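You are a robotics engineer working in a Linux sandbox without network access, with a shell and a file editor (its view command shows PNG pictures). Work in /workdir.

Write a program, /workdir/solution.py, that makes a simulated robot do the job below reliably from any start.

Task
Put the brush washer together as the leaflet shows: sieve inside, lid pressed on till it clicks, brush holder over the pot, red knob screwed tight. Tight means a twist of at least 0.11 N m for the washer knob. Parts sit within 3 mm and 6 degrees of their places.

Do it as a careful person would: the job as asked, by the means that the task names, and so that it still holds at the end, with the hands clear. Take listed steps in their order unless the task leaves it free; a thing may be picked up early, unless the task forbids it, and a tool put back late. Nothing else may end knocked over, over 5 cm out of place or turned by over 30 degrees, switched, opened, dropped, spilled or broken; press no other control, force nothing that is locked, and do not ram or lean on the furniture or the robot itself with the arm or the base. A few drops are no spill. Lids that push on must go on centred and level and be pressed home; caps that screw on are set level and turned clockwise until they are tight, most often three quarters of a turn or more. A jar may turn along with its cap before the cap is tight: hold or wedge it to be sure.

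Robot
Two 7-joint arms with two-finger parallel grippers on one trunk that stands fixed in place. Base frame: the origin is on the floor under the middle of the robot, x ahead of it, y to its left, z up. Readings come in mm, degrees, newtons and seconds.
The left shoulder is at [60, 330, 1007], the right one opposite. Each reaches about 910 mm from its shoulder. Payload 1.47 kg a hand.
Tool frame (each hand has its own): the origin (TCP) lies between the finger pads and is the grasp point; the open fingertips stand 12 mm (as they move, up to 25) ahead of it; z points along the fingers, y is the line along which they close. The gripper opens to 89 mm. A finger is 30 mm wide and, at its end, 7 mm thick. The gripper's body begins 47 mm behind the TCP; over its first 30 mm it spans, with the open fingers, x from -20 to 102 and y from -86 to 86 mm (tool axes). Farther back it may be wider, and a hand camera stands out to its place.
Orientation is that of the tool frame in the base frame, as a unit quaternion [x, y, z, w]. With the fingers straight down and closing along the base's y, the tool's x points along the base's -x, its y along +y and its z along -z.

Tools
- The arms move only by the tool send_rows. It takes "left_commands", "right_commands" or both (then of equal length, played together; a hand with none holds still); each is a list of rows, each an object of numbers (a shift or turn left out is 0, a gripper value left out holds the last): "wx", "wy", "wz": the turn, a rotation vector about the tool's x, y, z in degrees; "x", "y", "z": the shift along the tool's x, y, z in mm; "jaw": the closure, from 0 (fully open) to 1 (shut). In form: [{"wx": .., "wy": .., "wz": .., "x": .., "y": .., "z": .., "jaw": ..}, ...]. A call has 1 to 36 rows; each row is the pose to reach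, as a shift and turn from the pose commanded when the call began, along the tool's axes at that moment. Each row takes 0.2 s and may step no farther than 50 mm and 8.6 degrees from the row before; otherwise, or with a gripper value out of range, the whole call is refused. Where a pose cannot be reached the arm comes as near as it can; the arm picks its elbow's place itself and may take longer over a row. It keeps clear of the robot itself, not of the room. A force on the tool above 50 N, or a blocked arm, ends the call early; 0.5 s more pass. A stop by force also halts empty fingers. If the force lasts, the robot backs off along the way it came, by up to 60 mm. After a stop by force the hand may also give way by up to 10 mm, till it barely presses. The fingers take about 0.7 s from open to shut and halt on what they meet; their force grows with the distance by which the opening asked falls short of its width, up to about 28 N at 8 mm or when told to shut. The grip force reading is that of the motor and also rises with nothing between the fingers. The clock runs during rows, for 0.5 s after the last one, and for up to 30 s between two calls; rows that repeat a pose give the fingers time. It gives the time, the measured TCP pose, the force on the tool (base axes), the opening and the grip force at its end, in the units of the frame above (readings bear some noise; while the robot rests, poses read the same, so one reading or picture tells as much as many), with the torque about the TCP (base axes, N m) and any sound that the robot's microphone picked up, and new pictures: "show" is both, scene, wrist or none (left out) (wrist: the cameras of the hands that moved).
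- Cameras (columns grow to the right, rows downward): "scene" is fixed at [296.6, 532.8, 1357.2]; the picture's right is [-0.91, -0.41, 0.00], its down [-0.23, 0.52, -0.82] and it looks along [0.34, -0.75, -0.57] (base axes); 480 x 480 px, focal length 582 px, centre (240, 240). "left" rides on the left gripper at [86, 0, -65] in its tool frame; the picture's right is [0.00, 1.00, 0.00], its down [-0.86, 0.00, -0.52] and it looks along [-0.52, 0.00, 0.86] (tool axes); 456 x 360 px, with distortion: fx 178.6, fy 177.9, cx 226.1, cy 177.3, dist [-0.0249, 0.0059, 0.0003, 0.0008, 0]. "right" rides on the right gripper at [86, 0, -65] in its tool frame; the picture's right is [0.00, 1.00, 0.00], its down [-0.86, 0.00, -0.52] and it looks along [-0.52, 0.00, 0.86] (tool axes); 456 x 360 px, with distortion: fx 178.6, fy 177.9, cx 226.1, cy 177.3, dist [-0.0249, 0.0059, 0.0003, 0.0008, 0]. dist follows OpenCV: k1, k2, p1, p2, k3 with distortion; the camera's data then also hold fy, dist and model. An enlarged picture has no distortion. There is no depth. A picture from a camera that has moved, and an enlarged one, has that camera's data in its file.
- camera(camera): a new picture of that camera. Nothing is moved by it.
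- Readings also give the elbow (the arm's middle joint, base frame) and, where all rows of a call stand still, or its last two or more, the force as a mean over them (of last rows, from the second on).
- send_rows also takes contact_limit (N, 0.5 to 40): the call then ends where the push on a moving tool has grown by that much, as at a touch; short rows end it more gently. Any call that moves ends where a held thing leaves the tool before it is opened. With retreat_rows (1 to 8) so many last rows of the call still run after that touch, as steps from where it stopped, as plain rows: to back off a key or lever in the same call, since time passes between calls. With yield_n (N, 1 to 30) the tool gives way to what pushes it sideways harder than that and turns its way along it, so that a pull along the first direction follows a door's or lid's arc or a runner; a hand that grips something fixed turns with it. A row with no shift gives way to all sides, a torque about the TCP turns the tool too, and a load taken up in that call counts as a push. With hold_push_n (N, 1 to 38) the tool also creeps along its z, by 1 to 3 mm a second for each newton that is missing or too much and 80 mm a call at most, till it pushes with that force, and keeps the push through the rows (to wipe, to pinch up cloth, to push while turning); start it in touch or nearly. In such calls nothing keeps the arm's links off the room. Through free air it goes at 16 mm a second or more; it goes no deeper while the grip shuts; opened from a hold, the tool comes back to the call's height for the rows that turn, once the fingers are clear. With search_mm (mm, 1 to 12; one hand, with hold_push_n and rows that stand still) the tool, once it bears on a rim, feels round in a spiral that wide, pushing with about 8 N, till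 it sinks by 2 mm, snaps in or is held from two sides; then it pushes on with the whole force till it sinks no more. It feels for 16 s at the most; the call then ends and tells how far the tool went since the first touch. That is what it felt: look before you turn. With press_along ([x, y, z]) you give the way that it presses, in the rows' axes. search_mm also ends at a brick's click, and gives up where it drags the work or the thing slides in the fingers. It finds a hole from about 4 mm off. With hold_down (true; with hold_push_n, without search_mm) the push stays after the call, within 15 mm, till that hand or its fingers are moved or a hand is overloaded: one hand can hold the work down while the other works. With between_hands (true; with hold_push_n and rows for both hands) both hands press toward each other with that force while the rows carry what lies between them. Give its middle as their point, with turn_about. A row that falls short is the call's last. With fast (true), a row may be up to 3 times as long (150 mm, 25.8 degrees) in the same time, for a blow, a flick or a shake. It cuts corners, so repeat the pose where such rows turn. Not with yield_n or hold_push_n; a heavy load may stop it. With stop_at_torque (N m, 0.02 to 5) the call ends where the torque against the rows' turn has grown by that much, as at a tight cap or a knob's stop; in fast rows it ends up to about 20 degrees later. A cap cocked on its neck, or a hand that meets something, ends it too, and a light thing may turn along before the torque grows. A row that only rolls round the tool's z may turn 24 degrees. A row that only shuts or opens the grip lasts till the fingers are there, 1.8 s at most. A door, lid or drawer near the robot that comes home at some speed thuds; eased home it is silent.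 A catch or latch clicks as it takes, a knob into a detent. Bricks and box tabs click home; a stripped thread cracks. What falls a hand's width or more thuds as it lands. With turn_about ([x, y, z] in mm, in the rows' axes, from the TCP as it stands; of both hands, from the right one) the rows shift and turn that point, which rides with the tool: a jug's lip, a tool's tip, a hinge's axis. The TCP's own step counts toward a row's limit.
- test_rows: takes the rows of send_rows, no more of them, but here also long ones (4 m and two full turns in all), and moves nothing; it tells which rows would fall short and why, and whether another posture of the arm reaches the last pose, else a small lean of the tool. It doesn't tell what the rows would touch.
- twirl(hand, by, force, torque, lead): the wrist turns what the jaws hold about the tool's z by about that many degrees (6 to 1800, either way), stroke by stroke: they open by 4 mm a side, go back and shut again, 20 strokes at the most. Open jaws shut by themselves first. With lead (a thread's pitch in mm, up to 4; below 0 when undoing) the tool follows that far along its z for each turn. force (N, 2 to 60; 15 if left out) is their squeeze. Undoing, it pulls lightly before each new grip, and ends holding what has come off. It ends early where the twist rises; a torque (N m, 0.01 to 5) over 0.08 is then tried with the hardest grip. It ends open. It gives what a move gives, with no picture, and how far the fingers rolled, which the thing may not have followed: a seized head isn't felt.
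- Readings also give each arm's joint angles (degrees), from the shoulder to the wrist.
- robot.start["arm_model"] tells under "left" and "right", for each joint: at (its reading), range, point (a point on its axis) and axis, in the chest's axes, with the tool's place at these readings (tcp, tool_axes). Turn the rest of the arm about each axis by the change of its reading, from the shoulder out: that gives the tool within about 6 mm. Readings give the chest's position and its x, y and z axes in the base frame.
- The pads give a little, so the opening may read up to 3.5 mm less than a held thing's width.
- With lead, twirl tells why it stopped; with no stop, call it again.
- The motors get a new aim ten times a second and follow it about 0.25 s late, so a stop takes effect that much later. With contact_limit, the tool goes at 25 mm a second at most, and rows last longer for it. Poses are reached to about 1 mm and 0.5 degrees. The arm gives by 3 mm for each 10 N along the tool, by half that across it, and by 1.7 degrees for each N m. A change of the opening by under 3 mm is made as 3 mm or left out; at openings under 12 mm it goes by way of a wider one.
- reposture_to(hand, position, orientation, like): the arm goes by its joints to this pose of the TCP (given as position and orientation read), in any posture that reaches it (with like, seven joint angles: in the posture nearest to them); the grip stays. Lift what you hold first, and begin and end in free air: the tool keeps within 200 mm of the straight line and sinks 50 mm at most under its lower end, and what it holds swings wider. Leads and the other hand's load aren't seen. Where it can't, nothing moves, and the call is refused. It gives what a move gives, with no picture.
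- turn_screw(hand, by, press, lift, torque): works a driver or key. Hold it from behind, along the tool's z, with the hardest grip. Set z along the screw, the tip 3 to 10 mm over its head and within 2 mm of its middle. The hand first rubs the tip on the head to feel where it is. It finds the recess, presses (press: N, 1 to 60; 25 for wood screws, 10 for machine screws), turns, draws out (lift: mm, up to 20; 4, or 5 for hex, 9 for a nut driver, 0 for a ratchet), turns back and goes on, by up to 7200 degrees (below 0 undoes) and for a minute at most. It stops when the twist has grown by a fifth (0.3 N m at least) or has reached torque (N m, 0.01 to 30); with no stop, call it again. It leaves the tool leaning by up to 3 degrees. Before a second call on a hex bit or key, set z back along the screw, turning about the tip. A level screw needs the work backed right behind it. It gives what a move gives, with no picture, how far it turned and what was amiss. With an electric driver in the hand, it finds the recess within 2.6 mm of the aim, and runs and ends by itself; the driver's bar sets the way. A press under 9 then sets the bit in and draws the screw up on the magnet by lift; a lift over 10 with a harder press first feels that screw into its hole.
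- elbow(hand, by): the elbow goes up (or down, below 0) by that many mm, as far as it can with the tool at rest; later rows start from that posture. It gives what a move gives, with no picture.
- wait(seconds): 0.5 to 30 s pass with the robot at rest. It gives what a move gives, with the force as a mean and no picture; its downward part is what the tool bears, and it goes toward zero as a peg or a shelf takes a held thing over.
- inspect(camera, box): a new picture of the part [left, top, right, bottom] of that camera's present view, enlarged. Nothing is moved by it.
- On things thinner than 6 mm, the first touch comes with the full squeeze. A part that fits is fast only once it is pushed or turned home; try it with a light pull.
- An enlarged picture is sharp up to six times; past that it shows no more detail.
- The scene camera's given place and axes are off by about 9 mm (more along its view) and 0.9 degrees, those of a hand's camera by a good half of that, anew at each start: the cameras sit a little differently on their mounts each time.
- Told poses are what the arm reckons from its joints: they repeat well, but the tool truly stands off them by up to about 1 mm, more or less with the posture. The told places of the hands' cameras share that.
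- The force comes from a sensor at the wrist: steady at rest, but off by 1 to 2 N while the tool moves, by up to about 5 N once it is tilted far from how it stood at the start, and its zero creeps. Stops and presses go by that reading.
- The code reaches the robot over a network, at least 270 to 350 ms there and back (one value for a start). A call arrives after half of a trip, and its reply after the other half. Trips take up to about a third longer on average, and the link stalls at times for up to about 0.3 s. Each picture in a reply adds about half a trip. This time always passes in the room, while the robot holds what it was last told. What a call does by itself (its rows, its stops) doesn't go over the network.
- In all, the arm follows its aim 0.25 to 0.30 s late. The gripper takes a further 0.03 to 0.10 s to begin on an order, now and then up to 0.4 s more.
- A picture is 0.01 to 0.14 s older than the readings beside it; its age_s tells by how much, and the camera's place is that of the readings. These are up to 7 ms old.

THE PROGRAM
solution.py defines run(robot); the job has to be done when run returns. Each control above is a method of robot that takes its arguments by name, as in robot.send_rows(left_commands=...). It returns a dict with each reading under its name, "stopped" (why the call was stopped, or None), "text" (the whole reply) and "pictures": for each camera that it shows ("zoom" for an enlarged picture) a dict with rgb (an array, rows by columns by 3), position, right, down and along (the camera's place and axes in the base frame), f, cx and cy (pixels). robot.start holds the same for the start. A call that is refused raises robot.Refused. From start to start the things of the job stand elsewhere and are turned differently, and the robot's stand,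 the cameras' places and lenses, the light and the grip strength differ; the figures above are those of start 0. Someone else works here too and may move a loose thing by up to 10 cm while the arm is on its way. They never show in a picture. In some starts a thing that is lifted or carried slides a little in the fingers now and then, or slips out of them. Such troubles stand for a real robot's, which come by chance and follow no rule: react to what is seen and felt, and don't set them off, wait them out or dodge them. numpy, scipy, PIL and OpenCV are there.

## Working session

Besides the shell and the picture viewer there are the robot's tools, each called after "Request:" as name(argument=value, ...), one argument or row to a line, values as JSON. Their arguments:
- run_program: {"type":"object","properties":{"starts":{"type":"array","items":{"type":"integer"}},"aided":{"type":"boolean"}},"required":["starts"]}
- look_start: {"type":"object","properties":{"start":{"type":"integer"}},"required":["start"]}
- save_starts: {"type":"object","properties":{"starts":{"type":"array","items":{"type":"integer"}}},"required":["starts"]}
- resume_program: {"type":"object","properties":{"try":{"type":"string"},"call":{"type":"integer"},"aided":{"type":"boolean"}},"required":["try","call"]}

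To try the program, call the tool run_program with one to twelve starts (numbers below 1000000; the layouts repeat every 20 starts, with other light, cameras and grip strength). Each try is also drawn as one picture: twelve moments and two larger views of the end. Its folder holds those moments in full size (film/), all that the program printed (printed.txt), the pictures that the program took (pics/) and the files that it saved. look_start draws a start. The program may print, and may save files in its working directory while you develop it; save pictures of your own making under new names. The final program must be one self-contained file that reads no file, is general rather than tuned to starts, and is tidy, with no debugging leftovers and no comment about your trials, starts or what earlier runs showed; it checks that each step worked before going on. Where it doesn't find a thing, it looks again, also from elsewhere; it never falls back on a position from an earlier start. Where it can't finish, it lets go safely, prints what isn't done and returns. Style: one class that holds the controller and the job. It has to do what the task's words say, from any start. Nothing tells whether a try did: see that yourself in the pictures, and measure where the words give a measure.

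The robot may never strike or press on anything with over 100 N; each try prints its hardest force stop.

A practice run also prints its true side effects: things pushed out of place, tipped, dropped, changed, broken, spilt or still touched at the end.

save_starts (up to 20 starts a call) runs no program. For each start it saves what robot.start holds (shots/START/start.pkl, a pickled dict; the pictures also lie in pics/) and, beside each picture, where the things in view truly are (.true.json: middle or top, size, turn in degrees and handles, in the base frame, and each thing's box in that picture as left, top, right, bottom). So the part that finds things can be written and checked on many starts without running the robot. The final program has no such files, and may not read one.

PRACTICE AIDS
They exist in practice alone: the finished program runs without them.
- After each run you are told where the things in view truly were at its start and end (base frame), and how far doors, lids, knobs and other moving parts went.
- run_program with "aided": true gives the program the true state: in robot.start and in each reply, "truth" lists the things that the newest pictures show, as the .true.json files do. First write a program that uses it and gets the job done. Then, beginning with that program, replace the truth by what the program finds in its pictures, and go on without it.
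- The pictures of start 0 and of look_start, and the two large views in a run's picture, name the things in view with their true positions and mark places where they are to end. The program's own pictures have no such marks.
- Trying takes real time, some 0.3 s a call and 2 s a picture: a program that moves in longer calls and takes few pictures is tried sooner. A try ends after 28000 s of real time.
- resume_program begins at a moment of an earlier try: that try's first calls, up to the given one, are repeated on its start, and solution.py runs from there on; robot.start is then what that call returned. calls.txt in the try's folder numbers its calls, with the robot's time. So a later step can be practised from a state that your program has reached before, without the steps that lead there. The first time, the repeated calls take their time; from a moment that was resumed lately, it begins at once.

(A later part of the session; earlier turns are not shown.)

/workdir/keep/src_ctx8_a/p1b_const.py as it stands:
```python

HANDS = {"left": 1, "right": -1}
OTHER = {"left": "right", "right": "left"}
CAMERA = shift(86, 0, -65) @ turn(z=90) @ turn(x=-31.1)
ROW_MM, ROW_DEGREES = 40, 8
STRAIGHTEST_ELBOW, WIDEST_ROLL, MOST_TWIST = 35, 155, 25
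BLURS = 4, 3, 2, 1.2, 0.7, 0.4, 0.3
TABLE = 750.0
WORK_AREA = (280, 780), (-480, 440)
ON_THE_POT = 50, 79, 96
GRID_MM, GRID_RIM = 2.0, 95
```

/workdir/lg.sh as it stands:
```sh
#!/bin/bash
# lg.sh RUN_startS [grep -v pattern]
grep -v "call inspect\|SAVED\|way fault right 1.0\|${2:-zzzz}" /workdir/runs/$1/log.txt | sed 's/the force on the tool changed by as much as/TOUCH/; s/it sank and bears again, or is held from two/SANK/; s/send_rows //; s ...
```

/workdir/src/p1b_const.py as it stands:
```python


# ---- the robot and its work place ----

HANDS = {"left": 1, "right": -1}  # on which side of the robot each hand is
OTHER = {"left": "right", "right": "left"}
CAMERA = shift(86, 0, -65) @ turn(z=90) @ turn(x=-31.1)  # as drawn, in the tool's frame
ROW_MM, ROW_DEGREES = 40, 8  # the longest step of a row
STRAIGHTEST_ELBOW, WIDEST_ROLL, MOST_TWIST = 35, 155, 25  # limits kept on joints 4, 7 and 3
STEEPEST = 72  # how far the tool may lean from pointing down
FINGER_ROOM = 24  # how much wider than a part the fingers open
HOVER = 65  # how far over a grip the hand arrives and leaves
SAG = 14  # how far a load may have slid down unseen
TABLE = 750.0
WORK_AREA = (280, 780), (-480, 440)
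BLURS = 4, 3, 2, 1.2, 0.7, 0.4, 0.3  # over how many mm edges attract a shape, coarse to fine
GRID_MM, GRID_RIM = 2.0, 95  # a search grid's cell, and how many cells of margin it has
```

```bash
cd /workdir; python3 sm.py 045; for d in runs/045_*; do grep -h YAWS $d/log.txt | tail -1 | cut -c1-110; grep -h -A5 "measure holder" $d/log.txt | grep "measure\|held" | cut -c1-150; done
```

```text
045_start166
   [27 t42] held 0.80 [-0.3, 0.1, 6.4, 0.0, 0.0, -0.0]
   [111 t205] held 0.84 [-3.7, 0.1, 10.8, -0.1, -13.4, 0.1]
   [132 t244] held 0.71 [-0.1, -0.2, 0.8, -0.1, 3.6, 0.0]
   [133 t247] call send_rows right the held thing left the tool at 560.2,-72.1,812.5 y61.5 l178.9 gap 0.0 h -126.0
   [133 t247] SETBACK the knob has slipped
   [173 t323] call send_rows right {'heard': 'thud'} at 518.4,-251.2,949.0 y133.6 l179.2 gap 50.0
   [178 t328] pin knob f41 s0.17 l1.4/30 ERR   55.12 -143.21  163.34
   [178 t328] SETBACK the knob does not sit right
   [195 t362] pin knob f46 s0.40 l0.0/30 ERR  0.47  0.61 -2.99
   [291 t702] END ['sieve', 'lid', 'post', 'holder', 'knob'] True
045_start168
   [241 t596] END ['sieve', 'lid', 'post', 'holder', 'knob'] True
045_start169
   [143 t278] call send_rows left the held thing left the tool at 480.0,35.0,820.6 y25.3 l179.3 gap 0.0 h -117.6
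   [143 t278] SETBACK the knob has slipped
   [163 t322] plan knob left cost 137 take 469.9,45.2,783.1 y-135.6 l120.5 put 505.6,93.0,786.9 y-30.0 l150.0 RELAY 494.6,99.4,775.8 
   [167 t332] plan knob left cost 137 take 471.3,45.0,782.8 y-135.3 l120.0 put 505.6,93.0,786.9 y-30.0 l150.0 RELAY 494.6,99.4,775.8 
   [174 t352] SETBACK the knob has slipped
   [175 t353] call send_rows left the held thing left the tool at 506.1,91.7,812.7 y-30.1 l148.0 gap 0.0 h -108.7
   [223 t447] call send_rows left {'heard': 'thud'} at 462.8,-90.5,933.3 y94.4 l129.7 gap 50.4
   [228 t452] pin knob f47 s0.61 l12.6/0 ERR    9.96 -378.77  156.51
   [232 t457] pin knob f48 s0.18 l13.0/0 ERR   12.22 -379.94  156.54
   [232 t457] SETBACK the knob is not where it was
   [349 t832] END ['sieve', 'lid', 'post', 'holder', 'knob'] True
045_start177
   [92 t184] INSERT post False h 21.9 [ 0.98 -0.46 21.91 -0.17 -0.31 0.2 ]
   [128 t256] pin holder f25 s0.74 l0.0/16 ERR -2.1   1.38 -0.27
   [259 t642] END ['sieve', 'lid', 'post', 'holder', 'knob'] True
045_start179
   [79 t134] held 0.88 [7.4, -0.4, 2.4, 0.2, 4.1, 0.2]
   [84 t142] held 0.84 [-7.9, 0.7, 0.5, -0.3, -3.9, 0.2]
   [114 t220] held 0.92 [-0.6, -0.1, 3.7, 0.0, -3.8, 0.0]
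   [229 t580] END ['sieve', 'lid', 'post', 'holder', 'knob'] True
045_start186
   [27 t42] held 0.75 [-0.6, -0.1, 7.6, -0.1, -0.1, -0.0]
   [107 t208] call send_rows right the held thing left the tool at 535.7,83.8,850.0 y61.7 l175.8 gap 0.0 h -73.7
   [107 t208] SETBACK the holder has slipped
   [163 t329] call send_rows right the held thing left the tool at 559.0,-84.9,812.9 y-0.8 l179.3 gap 0.0 h -126.0
   [163 t329] SETBACK the knob has slipped
   [282 t709] END ['sieve', 'lid', 'post', 'holder', 'knob'] True
045_start188
   [28 t47] held 0.81 [1.9, 0.0, 10.6, -0.0, -0.4, 0.0]
   [82 t160] call send_rows left the held thing left the tool at 518.3,-55.6,910.7 y-159.9 l179.5 gap 0.0 h 25.5
   [82 t160] SETBACK the post has slipped
   [83 t161] call send_rows left {'heard': 'thud, thud'} at 518.1,-55.6,910.5 y-159.6 l179.4 gap 0.0 h 25.3
   [94 t174] recognise post f18 s0.58 l103.1/90 ERR -26.82 432.46 761.71
   [99 t204] recognise post NONE 9s
   [103 t217] recognise post NONE 7s
   [107 t230] recognise post NONE 5s
   [111 t242] recognise post NONE 13s
   [111 t242] SETBACK the post is not to be found
   [120 t260] recognise post f23 s0.61 l85.6/90 ERR -24.5  429.5  756.82
   [125 t291] recognise post NONE 5s
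   [129 t301] recognise post NONE 8s
   [133 t313] recognise post NONE 6s
   [137 t325] recognise post NONE 9s
   [137 t325] SETBACK the post is not to be found
   [146 t342] recognise post f28 s0.60 l100.5/90 ERR -22.51 407.14 761.05
   [151 t374] recognise post NONE 7s
   [156 t388] recognise post NONE 8s
   [160 t401] recognise post NONE 6s
   [164 t412] recognise post NONE 8s
   [164 t412] SETBACK the post is not to be found
   ...
   [269 t745] recognise post NONE 7s
   [269 t745] SETBACK the post is not to be found
   [270 t754] END ['sieve', 'lid'] False
045_start189
   [248 t652] END ['sieve', 'lid', 'post', 'holder', 'knob'] True
045_start197
   [80 t146] held 0.84 [7.4, 0.5, 2.8, -0.1, 3.8, -0.1]
   [85 t154] held 0.90 [-6.4, -0.6, -1.8, 0.3, -2.7, 0.0]
   [101 t191] pin holder f23 s0.80 l0.1/16 ERR -0.98  0.55 -0.28
   [224 t562] END ['sieve', 'lid', 'post', 'holder', 'knob'] True
045_start199
   [26 t41] held 0.84 [-0.7, -0.1, 6.7, 0.1, -0.4, 0.0]
   [28 t46] call send_rows left the held thing left the tool at 433.1,-176.3,931.4 y-179.8 l179.2 gap 0.0 h 80.7
   [28 t46] SETBACK the sieve has slipped
   [90 t161] SETBACK the post has slipped
   [98 t168] recognise post f16 s0.51 l90.0/0 ERR   91.9  -463.04  -83.16
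   [103 t202] recognise post NONE 9s
   [114 t228] pin post f20 s0.25 l89.9/6 ERR  23.25   1.16 -77.15
   [114 t228] SETBACK the post is not where it was
   [129 t264] recognise post NONE 6s
   [133 t274] recognise post NONE 9s
   [137 t285] recognise post NONE 7s
   [141 t296] recognise post NONE 10s
   [141 t296] SETBACK the post is not to be found
   [155 t327] recognise post NONE 5s
   [159 t337] recognise post NONE 5s
   [163 t347] recognise post NONE 6s
   [167 t359] recognise post NONE 7s
   [167 t359] SETBACK the post is not to be found
   [181 t389] recognise post NONE 5s
   [185 t399] recognise post NONE 5s
   [189 t411] recognise post NONE 6s
   [193 t422] recognise post NONE 5s
   ...
   [219 t485] recognise post NONE 5s
   [219 t485] SETBACK the post is not to be found
   [394 t984] END ['sieve', 'lid', 'post', 'holder', 'knob'] True
[290 t698] YAWS holder post 0 holder 0 knob 152 off [-1.8  0.5 -1. ] seen -0.2
[100 t184] measure holder f22 score 0.91 n224 487.2,166.1,756.6 y-111.3 l4.8 moved [ 1.8  1.6  0.7 -1.7 -2.   0.3] ERR [-1.31  0.8   0.45] yaw 0.7 til
[106 t196] held f24 score 0.78 n106 moved [-0.6 -0.3  0.  -0.  -0.2 -0. ] ERR [-1.88  0.02  0.11] yaw 0.7 tilt 6
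[111 t205] held f25 score 0.84 n258 moved [ -3.7   0.1  10.8  -0.1 -13.4   0.1] ERR [-0.79  0.19  1.23] yaw 0.4 tilt 16
[240 t590] YAWS holder post 0 holder 0 knob -107 off [-1.5  1.  -1. ] seen -0.4
[101 t187] measure holder f22 score 0.94 n203 439.2,193.1,755.9 y-85.0 l11.7 moved [ 3.9 -0.3 -0.6  0.8 -7.   0.7] ERR [ 0.13 -0.28 -0.4 ] yaw -0.0 ti
[107 t199] held f24 score 0.82 n120 moved [-0.4 -0.1  0.4  0.  -0.3  0.4] ERR [ 0.36  0.25 -0.39] yaw -0.4 tilt 12
[113 t208] held f25 score 0.88 n256 moved [ 0.1 -0.  -0.1  0.2  0.   0. ] ERR [-0.01 -0.16  0.2 ] yaw -0.2 tilt 0
[348 t826] YAWS holder post -1 holder 0 knob 9 off [-1.  -0.2  0. ] seen -0.2
[105 t201] measure holder f22 score 0.92 n233 387.4,201.4,757.5 y-75.6 l11.4 moved [ 0.8  2.1  1.5  3.5 -5.9  1.2] ERR [-0.45  0.78  1.16] yaw 0.4 til
[111 t212] held f24 score 0.78 n106 moved [-1.  -0.   0.1  0.1 -0.3 -0.2] ERR [0.36 0.02 1.6 ] yaw 0.5 tilt 11
[118 t226] held f25 score 0.87 n274 moved [ 0.  -0.2 -0.1  0.2  0.1  0.1] ERR [ 0.5  -0.34  1.06] yaw 0.7 tilt 1
[258 t637] YAWS holder post 0 holder 0 knob 79 off [-1.4 -0.  -1. ] seen 0.2
[128 t256] measure holder f24 score 1.00 n227 534.5,219.4,755.0 y80.7 l16.3 moved [ 3.2 -0.2  0.4 -0.5 -6.8  0.4] ERR [-0.54  1.46  0.46] yaw -0.3 til
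[134 t268] held f26 score 0.83 n117 moved [-0.9 -0.1 -0.2 -0.  -0.1  0.1] ERR [0.16 1.21 1.35] yaw 0.5 tilt 16
[140 t278] held f27 score 0.87 n253 moved [-0.5 -0.1  0.4  0.2 -0.2  0.1] ERR [-0.52 -0.39  0.11] yaw -0.2 tilt 1
[228 t574] YAWS holder post 0 holder -1 knob 61 off [-1.6  1.  -1. ] seen -0.2
[102 t191] measure holder f22 score 0.96 n240 385.3,267.7,756.0 y148.9 l7.3 moved [-1.  -1.8  1.  -6.5  2.7 -1.2] ERR [0.38 0.53 1.35] yaw -0.1 tilt 7
[108 t210] held f24 score 0.78 n101 moved [-0.5  0.2  0.5 -0.   0.6  0. ] ERR [-0.66  0.24  0.85] yaw -0.1 tilt 7
[114 t220] held f25 score 0.92 n259 moved [-0.6 -0.1  3.7  0.  -3.8  0. ] ERR [-1.05  0.27  0.61] yaw -0.4 tilt 5
[281 t704] YAWS holder post 0 holder 0 knob -168 off [-1.8  0.5 -1. ] seen 0.3
[100 t193] measure holder f22 score 0.90 n231 487.4,165.6,757.7 y-111.1 l5.4 moved [-2.6 -0.2  1.9 -2.4 -2.6  0.8] ERR [-0.3   1.25  1.38] yaw 0.9 til
[106 t205] held f24 score 0.72 n106 moved [-0.6 -0.2  0.2 -0.  -0.3 -0.2] ERR [0.64 1.04 1.33] yaw -0.1 tilt 6
[107 t208]   call send_rows right the held thing left the tool; the commanded  {'heard': 'thud'}  F [-0.6, -0.2, 0.0] at 535.7,83.8,850.0 y61.7 l175.8
[125 t254] measure holder f26 score 0.00 n0 568.2,-243.0,892.8 y-166.5 l6.5 moved [0. 0. 0. 0. 0. 0.] ERR [  58.45 -368.02  136.74] yaw -78.5 tilt 0
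[130 t269] measure holder f28 score 0.97 n219 515.1,131.6,757.0 y-88.0 l0.9 moved [-1.1  0.2 -0.   0.5  3.4  0.4] ERR [0.16 0.33 1.05] yaw 0.0 tilt 0
[136 t280] held f30 score 0.76 n106 moved [ 0.1 -0.  -0.6  0.   0.4  0. ] ERR [-0.37  0.23  0.04] yaw -0.1 tilt 0
[141 t289] held f31 score 0.86 n262 moved [-0.  -0.   0.  -0.   0.   0.2] ERR [0.96 0.15 0.66] yaw 0.5 tilt 0
[247 t646] YAWS holder post 0 holder 1 knob -31 off [-1.3 -0.3 -1. ] seen 0.5
[118 t245] measure holder f22 score 0.89 n233 386.6,200.1,756.4 y-76.0 l9.8 moved [ 1.1  1.4 -1.   2.7 -4.8  1.6] ERR [-0.12 -0.32  0.36] yaw -0.0 til
[124 t257] held f24 score 0.72 n106 moved [ 0.4 -0.2 -0.1 -0.1  0.1 -0.4] ERR [-1.03  0.48  0.28] yaw 0.4 tilt 11
[131 t271] held f25 score 0.82 n268 moved [-0.1  0.  -0.4 -0.1  0.5  0.2] ERR [0.41 0.04 1.04] yaw -0.2 tilt 1
[223 t557] YAWS holder post -1 holder 0 knob -142 off [-0.9  0.8 -1. ] seen 0.4
[101 t191] measure holder f22 score 0.98 n219 535.2,218.2,754.4 y80.5 l14.2 moved [ 2.8  1.5  0.1 -0.8 -4.   0.4] ERR [ 0.44  0.37 -0.28] yaw -0.5 til
[107 t201] held f24 score 0.86 n113 moved [-0.2 -0.  -0.2 -0.3  0.4  0.2] ERR [ 0.16 -0.13 -1.12] yaw 0.3 tilt 16
[113 t211] held f25 score 0.92 n249 moved [-0.2  0.1  0.1 -0.6 -0.  -0.1] ERR [-0.58 -0.71  0.11] yaw -0.5 tilt 2
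[393 t978] YAWS holder post 0 holder 0 knob 58 off [-1.7 -0.  -1. ] seen 0.1
[267 t584] measure holder f45 score 0.94 n233 361.8,266.6,755.9 y143.2 l6.6 moved [-0.5 -1.4 -1.7 -8.1 -0.9 -0.7] ERR [0.35 0.05 1.29] yaw 0.2 tilt 5
[273 t598] held f47 score 0.82 n106 moved [-0.5  0.  -0.1  0.   0.2  0. ] ERR [-0.55  0.1  -0.04] yaw 0.1 tilt 5
[279 t609] held f48 score 0.90 n260 moved [ 0.  -0.1  0.1  0.1 -0.  -0. ] ERR [-0.13  0.07  0.13] yaw -0.3 tilt 1
```

```bash
cd /workdir && W=200 ./lg.sh 045_start166 'survey' | sed -n '/^\[15[0-9] /,/^\[178 /p' | tail -16; echo; W=200 ./lg.sh 045_start169 'survey' | sed -n '/^\[20[0-9] /,/^\[228 /p' | tail -16
```

```text
[151 t287] measure knob f33 score 0.00 n0 516.3,-254.5,916.0 y-166.6 l0.0 moved [0. 0. 0. 0. 0. 0.] ERR [ -87.66 -214.49 160. ] yaw -0.0 tilt 0
[151 t287] recognise knob f34 score 0.98 rank 0.94 601.9,-39.4,755.1 y3.0 l0.2 ERR [-2.13 0.6 -0.88] yaw -0.0 tilt 0 4s
[151 t287] plan knob right cost 3 take 601.9,-39.5,783.5 y153.0 l179.8 put 516.3,-254.5,937.5 y133.4 l180.0 0.1s
[155 t293] measure knob f35 score 0.77 n223 601.8,-39.0,755.3 y3.2 l3.9 moved [-0.1 0.3 -0.7 2.8 2.4 0.1] ERR [-1.94 0.59 -0.72] yaw -0.0 tilt 0
[155 t293] pin knob f36 score 0.68 n222 602.2,-39.5,755.7 y3.1 l0.1 moved [ 0.1 -0.1 -0.3 0.1 0.1 -0. ] ERR [-1.8 0.47 -0.3 ] yaw 0.0 tilt 0
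[155 t293] plan knob right cost 3 take 602.9,-40.5,784.0 y138.1 l176.1 put 516.3,-254.5,937.5 y133.4 l180.0 0.1s
[161 t303] held f37 score 0.74 n108 moved [-0.8 -0.1 1.7 0.1 0.1 0. ] ERR [-2.18 0.1 -2.67] yaw 0.0 tilt 0
[166 t309] held f38 score 0.75 n321 moved [-0.7 -0. 0.5 -0.1 -0.7 -0. ] ERR [-0.53 0.16 -1.73] yaw 0.0 tilt 4
[166 t309] pin post f39 score 0.84 n154 517.4,-253.4,757.9 y-76.3 l0.9 moved [-0.3 2.7 0. 0.1 0.8 0.7] ERR [-1.31 1.69 -0.07] yaw 0.7 tilt 1
[170 t317] call right TOUCH F [0.0, -0.2, -0.2] at 519.1,-252.5,952.0 y133.6 l179.2 gap 25.6 h 11.6
[172 t322] call right TOUCH F [-0.1, 0.1, 0.5] at 518.5,-251.3,949.0 y133.5 l179.1 gap 25.2 h 8.6
[172 t322] INSERT knob True h 8.7 [-0.84 1.13 8.73 -0. 0.16 -0.02]
[173 t323] call right {'heard': 'thud'} F [0.0, 0.1, 0.0] at 518.4,-251.2,949.0 y133.6 l179.2 gap 50.0
[178 t328] pin pot f40 score 0.82 n448 570.4,-240.6,749.9 y-166.5 l0.0 moved [ 1.4 1.3 -0.1 0. 0. 0.1] ERR [-1.62 2.4 -0.13] yaw 0.5 tilt 0

[202 t406] held f43 score 0.73 n134 moved [-1.4 -0.2 2. 0. 0.9 0.1] ERR [-0.51 0.19 -3.13] yaw -0.0 tilt 90
[208 t418] held f44 score 0.81 n191 moved [-2.1 -0.1 1.3 -0. -0.5 0. ] ERR [-0.22 -6.16 1.07] yaw -0.0 tilt 1
[208 t418] pin post f45 score 0.78 n114 465.6,-116.6,758.6 y3.2 l0.7 moved [ 1.5 -3.2 0. 0.5 -0.6 -0.8] ERR [-0.01 -1.38 0.59] yaw -0.8 tilt 1
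[212 t426] call left TOUCH F [0.1, -1.0, 0.0] at 463.4,-95.7,938.4 y94.1 l129.6 gap 25.6 h 15.6
[214 t430] call left TOUCH F [0.2, -0.7, -0.2] at 463.3,-94.0,938.3 y94.3 l129.2 gap 25.6 h 15.7
[216 t433] call left TOUCH F [0.0, -1.2, -0.1] at 463.1,-97.3,938.6 y94.2 l129.6 gap 25.6 h 15.8
[218 t437] call left TOUCH F [0.0, -1.3, -0.2] at 463.1,-92.3,938.6 y94.4 l129.9 gap 25.6 h 15.7
[220 t441] call left TOUCH F [0.0, -0.9, 0.1] at 463.6,-99.1,938.3 y94.1 l129.4 gap 25.6 h 15.6
[222 t445] call left TOUCH F [0.2, -0.8, 0.1] at 462.8,-90.5,933.3 y94.4 l129.7 gap 25.6 h 10.5
[222 t445] INSERT knob True h 9.9 [-0.21 5.24 9.91 0.12 -0.03 0.17]
[223 t447] call left {'heard': 'thud'} F [0.3, -1.1, -0.5] at 462.8,-90.5,933.3 y94.4 l129.7 gap 50.4
[228 t452] pin pot f46 score 0.89 n474 468.3,-172.0,750.3 y93.8 l0.1 moved [ 0.2 -4.2 0.3 0.1 -0. -0.3] ERR [-0.67 -3.01 0.28] yaw -0.2 tilt 0
```

```bash
cd /workdir && ls && wc -l src/* && cat mk.sh && ls runs | tail -15
```

```text
an1.py
ba.py
ba2.py
ba3.py
ba_cam.pkl
ba_tool.pkl
dev_base.py
devh.py
dv.py
e1.py
e10.py
e11.py
e12.py
e2.py
e3.py
e4.py
e5.py
e6.py
e7.py
e8.py
e9.py
ed.py
exp1.py
exp2.py
exp3.py
keep
lg.sh
mk.sh
mkheld.py
mont.py
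pics
runs
shots
sm.py
solution.py
src
src_old
st.py
start0
t_dbg.py
t_fall.py
t_first.py
t_held.py
t_k.py
t_knob.py
t_knob2.py
t_lay.py
t_lid.py
t_lid2.py
t_lidlog.py
t_load.py
t_one.py
t_p.py
t_plan.py
t_rec.py
t_rec2.py
t_road.py
t_road2.py
t_same.py
t_search.py
t_search2.py
t_slide.py
t_str.py
t_x.py
tail.py
v
   20 src/c0_init.py
  125 src/c1_arm.py
   39 src/c2_see.py
  254 src/c3_plan.py
  296 src/c4_find.py
  329 src/c5_job.py
   13 src/p0_head.py
   79 src/p1_geom.py
   17 src/p1b_const.py
  131 src/p2_shapes.py
  132 src/p3_vision.py
  130 src/p4_parts.py
  162 src/p5_search.py
  133 src/p6_job.py
 1860 total
#!/bin/bash
cd /workdir; cat src/p0_head.py src/p1_geom.py src/p1b_const.py src/p[2-9]_*.py src/c[0-9]_*.py "$@" > solution.py; python3 -c "import solution"
042_start163
042_start164
042_start165
043_start157
044_start157
045_start166
045_start168
045_start169
045_start177
045_start179
045_start186
045_start188
045_start189
045_start197
045_start199
```

```bash
cd /workdir && cat src/c5_job*
```

```text
    # ---- handling ----

    def load_pose(self):
        return self.tool(self.held.hand) @ self.held.pose

    def tool_for(self, place, rise=0.0):
        """The tool pose that holds the load so far over this place."""
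        return shift(z=rise) @ place @ inv(self.held.pose)

    def reach_round(self, hand, tool, opening):
        """Brings the open fingers down round a part."""
        self.travel(hand, backed(tool, HOVER - 5), opening)
        for by in 12, 0:
            if self.creep(hand, backed(tool, by), 4, contact_limit=6)["stopped"]:
                raise Setback("something is in the way of the fingers")
        if not self.near(hand, tool, 3):
            raise Setback(f"the {hand} arm fell short")

    def pick_up(self, name, route):
        """Grips the part and lifts it clear."""
        hand, tool = route.hand, route.take.tool
        self.reach_round(hand, tool, route.take.opening)
        stopped = self.open_to(hand, 0)["stopped"]
        if stopped or not max(route.width - 4.5, 1) < self.gap(hand) < route.width + 2:
            self.open_to(hand, route.take.opening)
            raise Setback(f"the fingers missed the {name}")
        centring = shift(y=-(inv(self.tool(hand)) @ tool)[1, 3])
        self.held = Record(name=name, hand=hand, width=route.width, gap=self.gap(hand), setbacks=0,
                           pose=centring @ inv(self.tool(hand)) @ route.take.place)
        del self.poses[name]
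        try:
            self.lift_clear()
        except Setback:
            self.put_down_here()
            raise

    def lift_clear(self):
        """Lifts the load until it is seen to hang clear of all that it stood on or in."""
        hand, form = self.held.hand, THINGS[self.held.name].form
        for count in range(4):
            for rise in range(0, 120, 5):
                pose = shift(z=rise) @ self.load_pose()
                gaps = [separation((form, pose), other) for other in self.bodies()]
                if min(*gaps, apply(pose, form.cloud)[:, 2].min() - TABLE) > (12 if count else 18):
                    break
            if count and not rise:
                return
            self.check_move(hand, self.move(hand, shift(z=rise) @ self.tool(hand)))
            self.check_load()
        raise Setback(f"the {self.held.name} does not come free")

    def release(self):
        load = self.held
        self.poses[load.name], self.held = self.load_pose(), None
        self.last_place[load.name] = middle(load.name, self.poses[load.name])
        self.open_to(load.hand, load.width + FINGER_ROOM)
        self.draw_back(load.hand)

    def draw_back(self, hand):
        goal = backed(self.tool(hand), HOVER)
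        if self.move(hand, goal)["stopped"]:
            self.move(hand, goal)

    def still_held(self):
        """Shuts the fingers again; tells whether the load is between them."""
        self.open_to(self.held.hand, 0)
        self.held.gap = self.gap(self.held.hand)
        return self.held.gap > 1

    def put_down_here(self):
        """Lowers what is in the fingers till it or they bear on something, and lets go."""
        hand, tool = self.held.hand, self.tool(self.held.hand)
        if self.still_held():
            self.creep(hand, shift(z=TABLE - tool[2, 3]) @ tool, 1.5, contact_limit=4)
        self.astray.add(self.held.name)
        self.release()

    def set_down(self, place):
        """Puts the load down on the board, or the post back into its block."""
        hand, in_block = self.held.hand, self.held.name == "post" and lean(place) < 1
        self.travel(hand, self.tool_for(place, 50 if in_block else 25))
        self.check_load()
        self.creep(hand, self.tool_for(place, 32 if in_block else 5), 3, contact_limit=6)
        touched = self.creep(hand, self.tool_for(place, -14), 0.8, contact_limit=4)["stopped"]
        if in_block and not (touched and self.slide_home(place, 25)):
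            raise Setback("the post won't go back into its block")
        if not in_block:
            self.astray.add(self.held.name)
        self.release()

    # ---- the job ----

    def seat(self, name):
        return self.poses["pot"] @ PARTS[name].seat

    def line_up(self, spin):
        """Holds the load over its base and looks at both.

        Gives its place, turned by spin, or None if it has moved much in the fingers.
        """
        name, hand, known = self.held.name, self.held.hand, self.held.pose
        part, on_pot = PARTS[name], PARTS[name].base == "pot"
        mouth = apply(self.poses["pot"] if on_pot else self.seat("post"), part.mouth)
        station = self.tool_for(self.seat(name) @ spin, part.entry + 25)
        views = self.two_views(hand, station, mouth, 14)
        self.check_load(views)
        if np.linalg.norm(apply(self.held.pose - known, part.foot.mean(0))) > 12:
            return None
        if on_pot:
            return self.locate_pot(views) @ part.seat @ spin
        top = apply(self.locate_post(views), (0, 0, 160)) - apply(self.seat("post"), (0, 0, 160))
        return shift(*top) @ self.seat(name) @ spin

    def height_over(self, place):
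        foot = PARTS[self.held.name].foot.mean(0)
        return apply(self.load_pose(), foot)[2] - apply(place, foot)[2]

    def touch_down(self, place):
        """Lowers the load toward its place until it bears on something."""
        hand, part = self.held.hand, PARTS[self.held.name]
        self.travel(hand, self.tool_for(place, part.entry + 22))
        for height, step in (part.entry + 12, 10), (part.entry + 6, 3):
            reply = self.creep(hand, self.tool_for(place, height), step, contact_limit=6)
            self.check_move(hand, reply)
        if not self.creep(hand, self.tool_for(place, -8), 1.2, contact_limit=4)["stopped"]:
            raise Setback(f"nothing takes the {self.held.name}")
        self.check_grip(hand)

    def slide_home(self, place, entry):
        """Feels round where the load has caught, entry over its place; tells whether it is home.

        It is first tried step by step along the line of sight, in which the camera tells places
        least well. That spares it the rubbing, which may swing it in the fingers or drag the post.
        """
        hand, home = self.held.hand, PARTS[self.held.name].home
        ahead = unit(np.cross(UP, self.tool(hand)[:3, 1]))
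        for step in () if self.held.name == "lid" else (1.7, -1.7, 3.4, -3.4, 5.1, -5.1, 0):
            if self.height_over(place) > entry - 3:
                aim = shift(*step * ahead) @ place
                self.follow(hand, [shift(z=5) @ self.tool(hand), self.tool_for(aim, entry + 6)])
                self.creep(hand, self.tool_for(aim, -8), 1.2, contact_limit=4)
        if self.height_over(place) > max(entry - 6, home):
            self.press(hand, 8, 0.4, search_mm=3.5)
        if home < self.height_over(place) < entry - 5:
            self.press(hand, 10, 4, yield_n=2)
        return self.height_over(place) <= home

    def snap_home(self, place):
        """Presses the lid, harder once it is over the rim; tells whether it clicked."""
        hand = self.held.hand
        self.slide_home(place, PARTS["lid"].entry)
        for force in 12, 24, 38:
            if not self.clicked and (force < 30 or self.height_over(place) <= PARTS["lid"].home):
                self.press(hand, force, 3)
        self.press(hand, 1, 2)
        if self.clicked:
            self.note("pot", shift(*(self.load_pose() - place)[:2, 3]) @ self.poses["pot"])
        return self.clicked

    def fit_load(self, spin):
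        """Puts the load into its seat and lets go; gives up at once if the grip has changed."""
        name, hand, part = self.held.name, self.held.hand, PARTS[self.held.name]
        for _ in range(3):
            place = self.line_up(spin)
            if place is None:
                return
            self.touch_down(place)
            if self.snap_home(place) if name == "lid" else self.slide_home(place, part.entry):
                break
            rise = max(part.entry + 15 - self.height_over(place), 5)
            self.check_move(hand, self.move(hand, shift(z=rise) @ self.tool(hand)))
        else:
            raise Setback(f"the {name} won't go in")
        self.release()
        self.poses[name] = self.seat(name) @ spin @ part.resting
        self.fitted.append(name)
        if not self.check_assembly(hand, name):
            self.fitted.remove(name)
            raise Setback(f"the {name} does not sit right")

    def fetch(self, name):
        """Finds out just how the part lies and picks it up; gives the route that it is to go."""
        route = self.plan(name)
        for _ in range(3):
            hand = route.hand
            self.park(OTHER[hand])
            self.examine(name, route)
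            route = self.plan(name, favoured=hand)
            if route.hand == hand:
                self.pick_up(name, route)
                return route
        raise Setback(f"neither hand is right for the {name}")

    def install(self, name):
        """Takes a part to its seat however it lies, putting it down on the way if need be."""
        for _ in range(8):
            if not self.held and name in self.astray:
                self.find_again(name)
                if self.sits_right(name) and (name != "lid" or self.clicked):
                    self.fitted.append(name)
                    return
            route = self.plan(name, self.held.setbacks < 2) if self.held else self.fetch(name)
            if route.seated:
                self.fit_load(inv(self.seat(name)) @ route.put.place)
            else:
                self.set_down(route.put.place)
            if name in self.fitted:
                return
        raise Setback(f"the {name} can't be brought to the pot")

    def twirl(self, hand, tool, by, torque):
        """Turns the knob and brings the hand back to its axis; tells whether the twist rose."""
        reply = self.call("twirl", hand=hand, by=by, force=20, torque=torque, lead=1.0)
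        self.move(hand, shift(*tool[:3, 3]) @ turn(z=heading(self.tool(hand)) + 180) @ DOWN)
        return "twist" in (reply["stopped"] or "")

    def screw_down(self, tight):
        """Runs the knob down its thread, and then either tightens it or eases it off a little."""
        grip = PARTS["knob"].holds[0].grips[0]
        opening = grip.width + FINGER_ROOM
        place = shift(*apply(self.poses["post"], (0, 0, 160))[:2], self.seat("knob")[2, 3])
        hand, tool = self.choose_stance(grip, turns("knob", shift(z=3) @ place), ["knob", "post"])
        top = apply(self.seat("post"), POST_TOP)
        views = self.two_views(hand, backed(tool, HOVER - 20), top, 16, opening)
        found = self.pinpoint("knob", views, [self.poses["knob"]], [3, 3, 2, 1, 1, 1])
        if found.score < 0.4:
            self.fitted.remove("knob")
            raise Setback("the knob is not where it was")
        tool[:2, 3] = apply(found.pose, (0, 0, 7))[:2]
        self.reach_round(hand, tool, opening)
        bites = any(self.twirl(hand, tool, 720, SNUG) for _ in range(5))
        if bites and tight:
            bites = any(self.twirl(hand, tool, 60, TIGHT) for _ in range(6))
        elif bites:
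            self.open_to(hand, grip.width - 5)
            self.move(hand, self.tool(hand) @ turn(z=-60))
        self.open_to(hand, opening)
        self.draw_back(hand)
        self.poses.update(knob=place, holder=self.seat("holder"))
        if not self.check_assembly(hand, "knob") or not bites:
            self.fitted.remove("knob")
            raise Setback("the knob did not come tight")
        if self.off_seat("knob", self.poses["knob"])[1] > 3.5:
            raise Setback("the knob is not down")

    def holder_yaw(self):
        return wrap(heading(self.poses["holder"]) - heading(self.poses["pot"]))

    def swing_holder(self, yaws):
        """Takes the holder's free end loosely between the fingers and swings it to these yaws."""
        grip = Record(pose=shift(z=fingertip(30) - 3) @ DOWN, width=30)
        places = [self.seat("holder") @ shift(-35, -6.1) @ turn(z=flip) @ turn(y=tilt)
                  for flip in (0, 180) for tilt in (0, 15, -15)]
        hand, tool = self.choose_stance(grip, places, ["holder"])
        arm = inv(self.seat("post")) @ tool
        self.travel(hand, backed(tool, HOVER - 20), 60)
        if not self.check_assembly(hand, "holder"):
            raise Setback("the holder is not where it was")
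        self.reach_round(hand, self.seat("post") @ turn(z=self.holder_yaw()) @ arm, 60)
        self.open_to(hand, grip.width + 0.5)
        for yaw in yaws:
            self.creep(hand, self.seat("post") @ turn(z=yaw) @ arm, 1.5, contact_limit=6)
        self.open_to(hand, 60)
        self.draw_back(hand)
        self.poses["holder"] = self.seat("holder")
        if not self.check_assembly(hand, "holder") or abs(self.holder_yaw()) > STRAIGHT:
            raise Setback("the holder does not point over the pot")

    def tighten(self):
        """Tightens the knob with the holder straight, or at last as the holder lies.

        On its way down the knob drags the holder round. So it is eased off once, and the holder is
        swung to both ends of the post's play in its socket, which squares it to the post.
        """
        self.tight, self.tightenings = False, self.tightenings + 1
        if self.tightenings <= 3:
            self.screw_down(tight=False)
            self.swing_holder([-POST_PLAY, POST_PLAY + 0.5, 0])
        self.screw_down(tight=True)
        self.tight = True
        if self.tightenings <= 4:
            self.swing_holder([0])

    def withdraw(self):
        """After a setback: finds out whether the load is still there, and raises the hands."""
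        if self.held:
            self.held.setbacks += 1
            if self.held.setbacks > 3 or not self.still_held():
                self.put_down_here()
        for hand in HANDS:
            if self.tool(hand)[2, 3] < 960:
                self.draw_back(hand)

    def finish(self):
        """Puts down what is still held, takes the hands away and tells what is not done."""
        with suppress(Setback):
            if self.held:
                self.set_down(self.plan(self.held.name, to_seat=False).put.place)
        with suppress(Setback):
            if self.held:
                self.put_down_here()
            for hand in HANDS:
                self.park(hand)
        undone = [f"the {name} is not fitted" for name in PARTS if name not in self.fitted]
        if "holder" in self.fitted and abs(self.holder_yaw()) > STRAIGHT:
            undone.append("the holder is not straight")
        if not self.tight:
            undone.append("the knob is not tight")
        print(f"Not done: {', '.join(undone)}." if undone else "Done: the washer is put together.")

    def do_job(self):
        """Fits the parts in order and tightens the knob; after a setback it looks round anew."""
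        for count in range(ROUNDS):
            name = None
            try:
                self.survey(count)
                for name in PARTS:
                    if name not in self.fitted:
                        self.install(name)
                self.tighten()
                break
            except Setback as setback:
                print(f"Looking again: {setback}.")
                if name:
                    self.astray.add(name)
                with suppress(Setback):
                    self.withdraw()
        self.finish()
```

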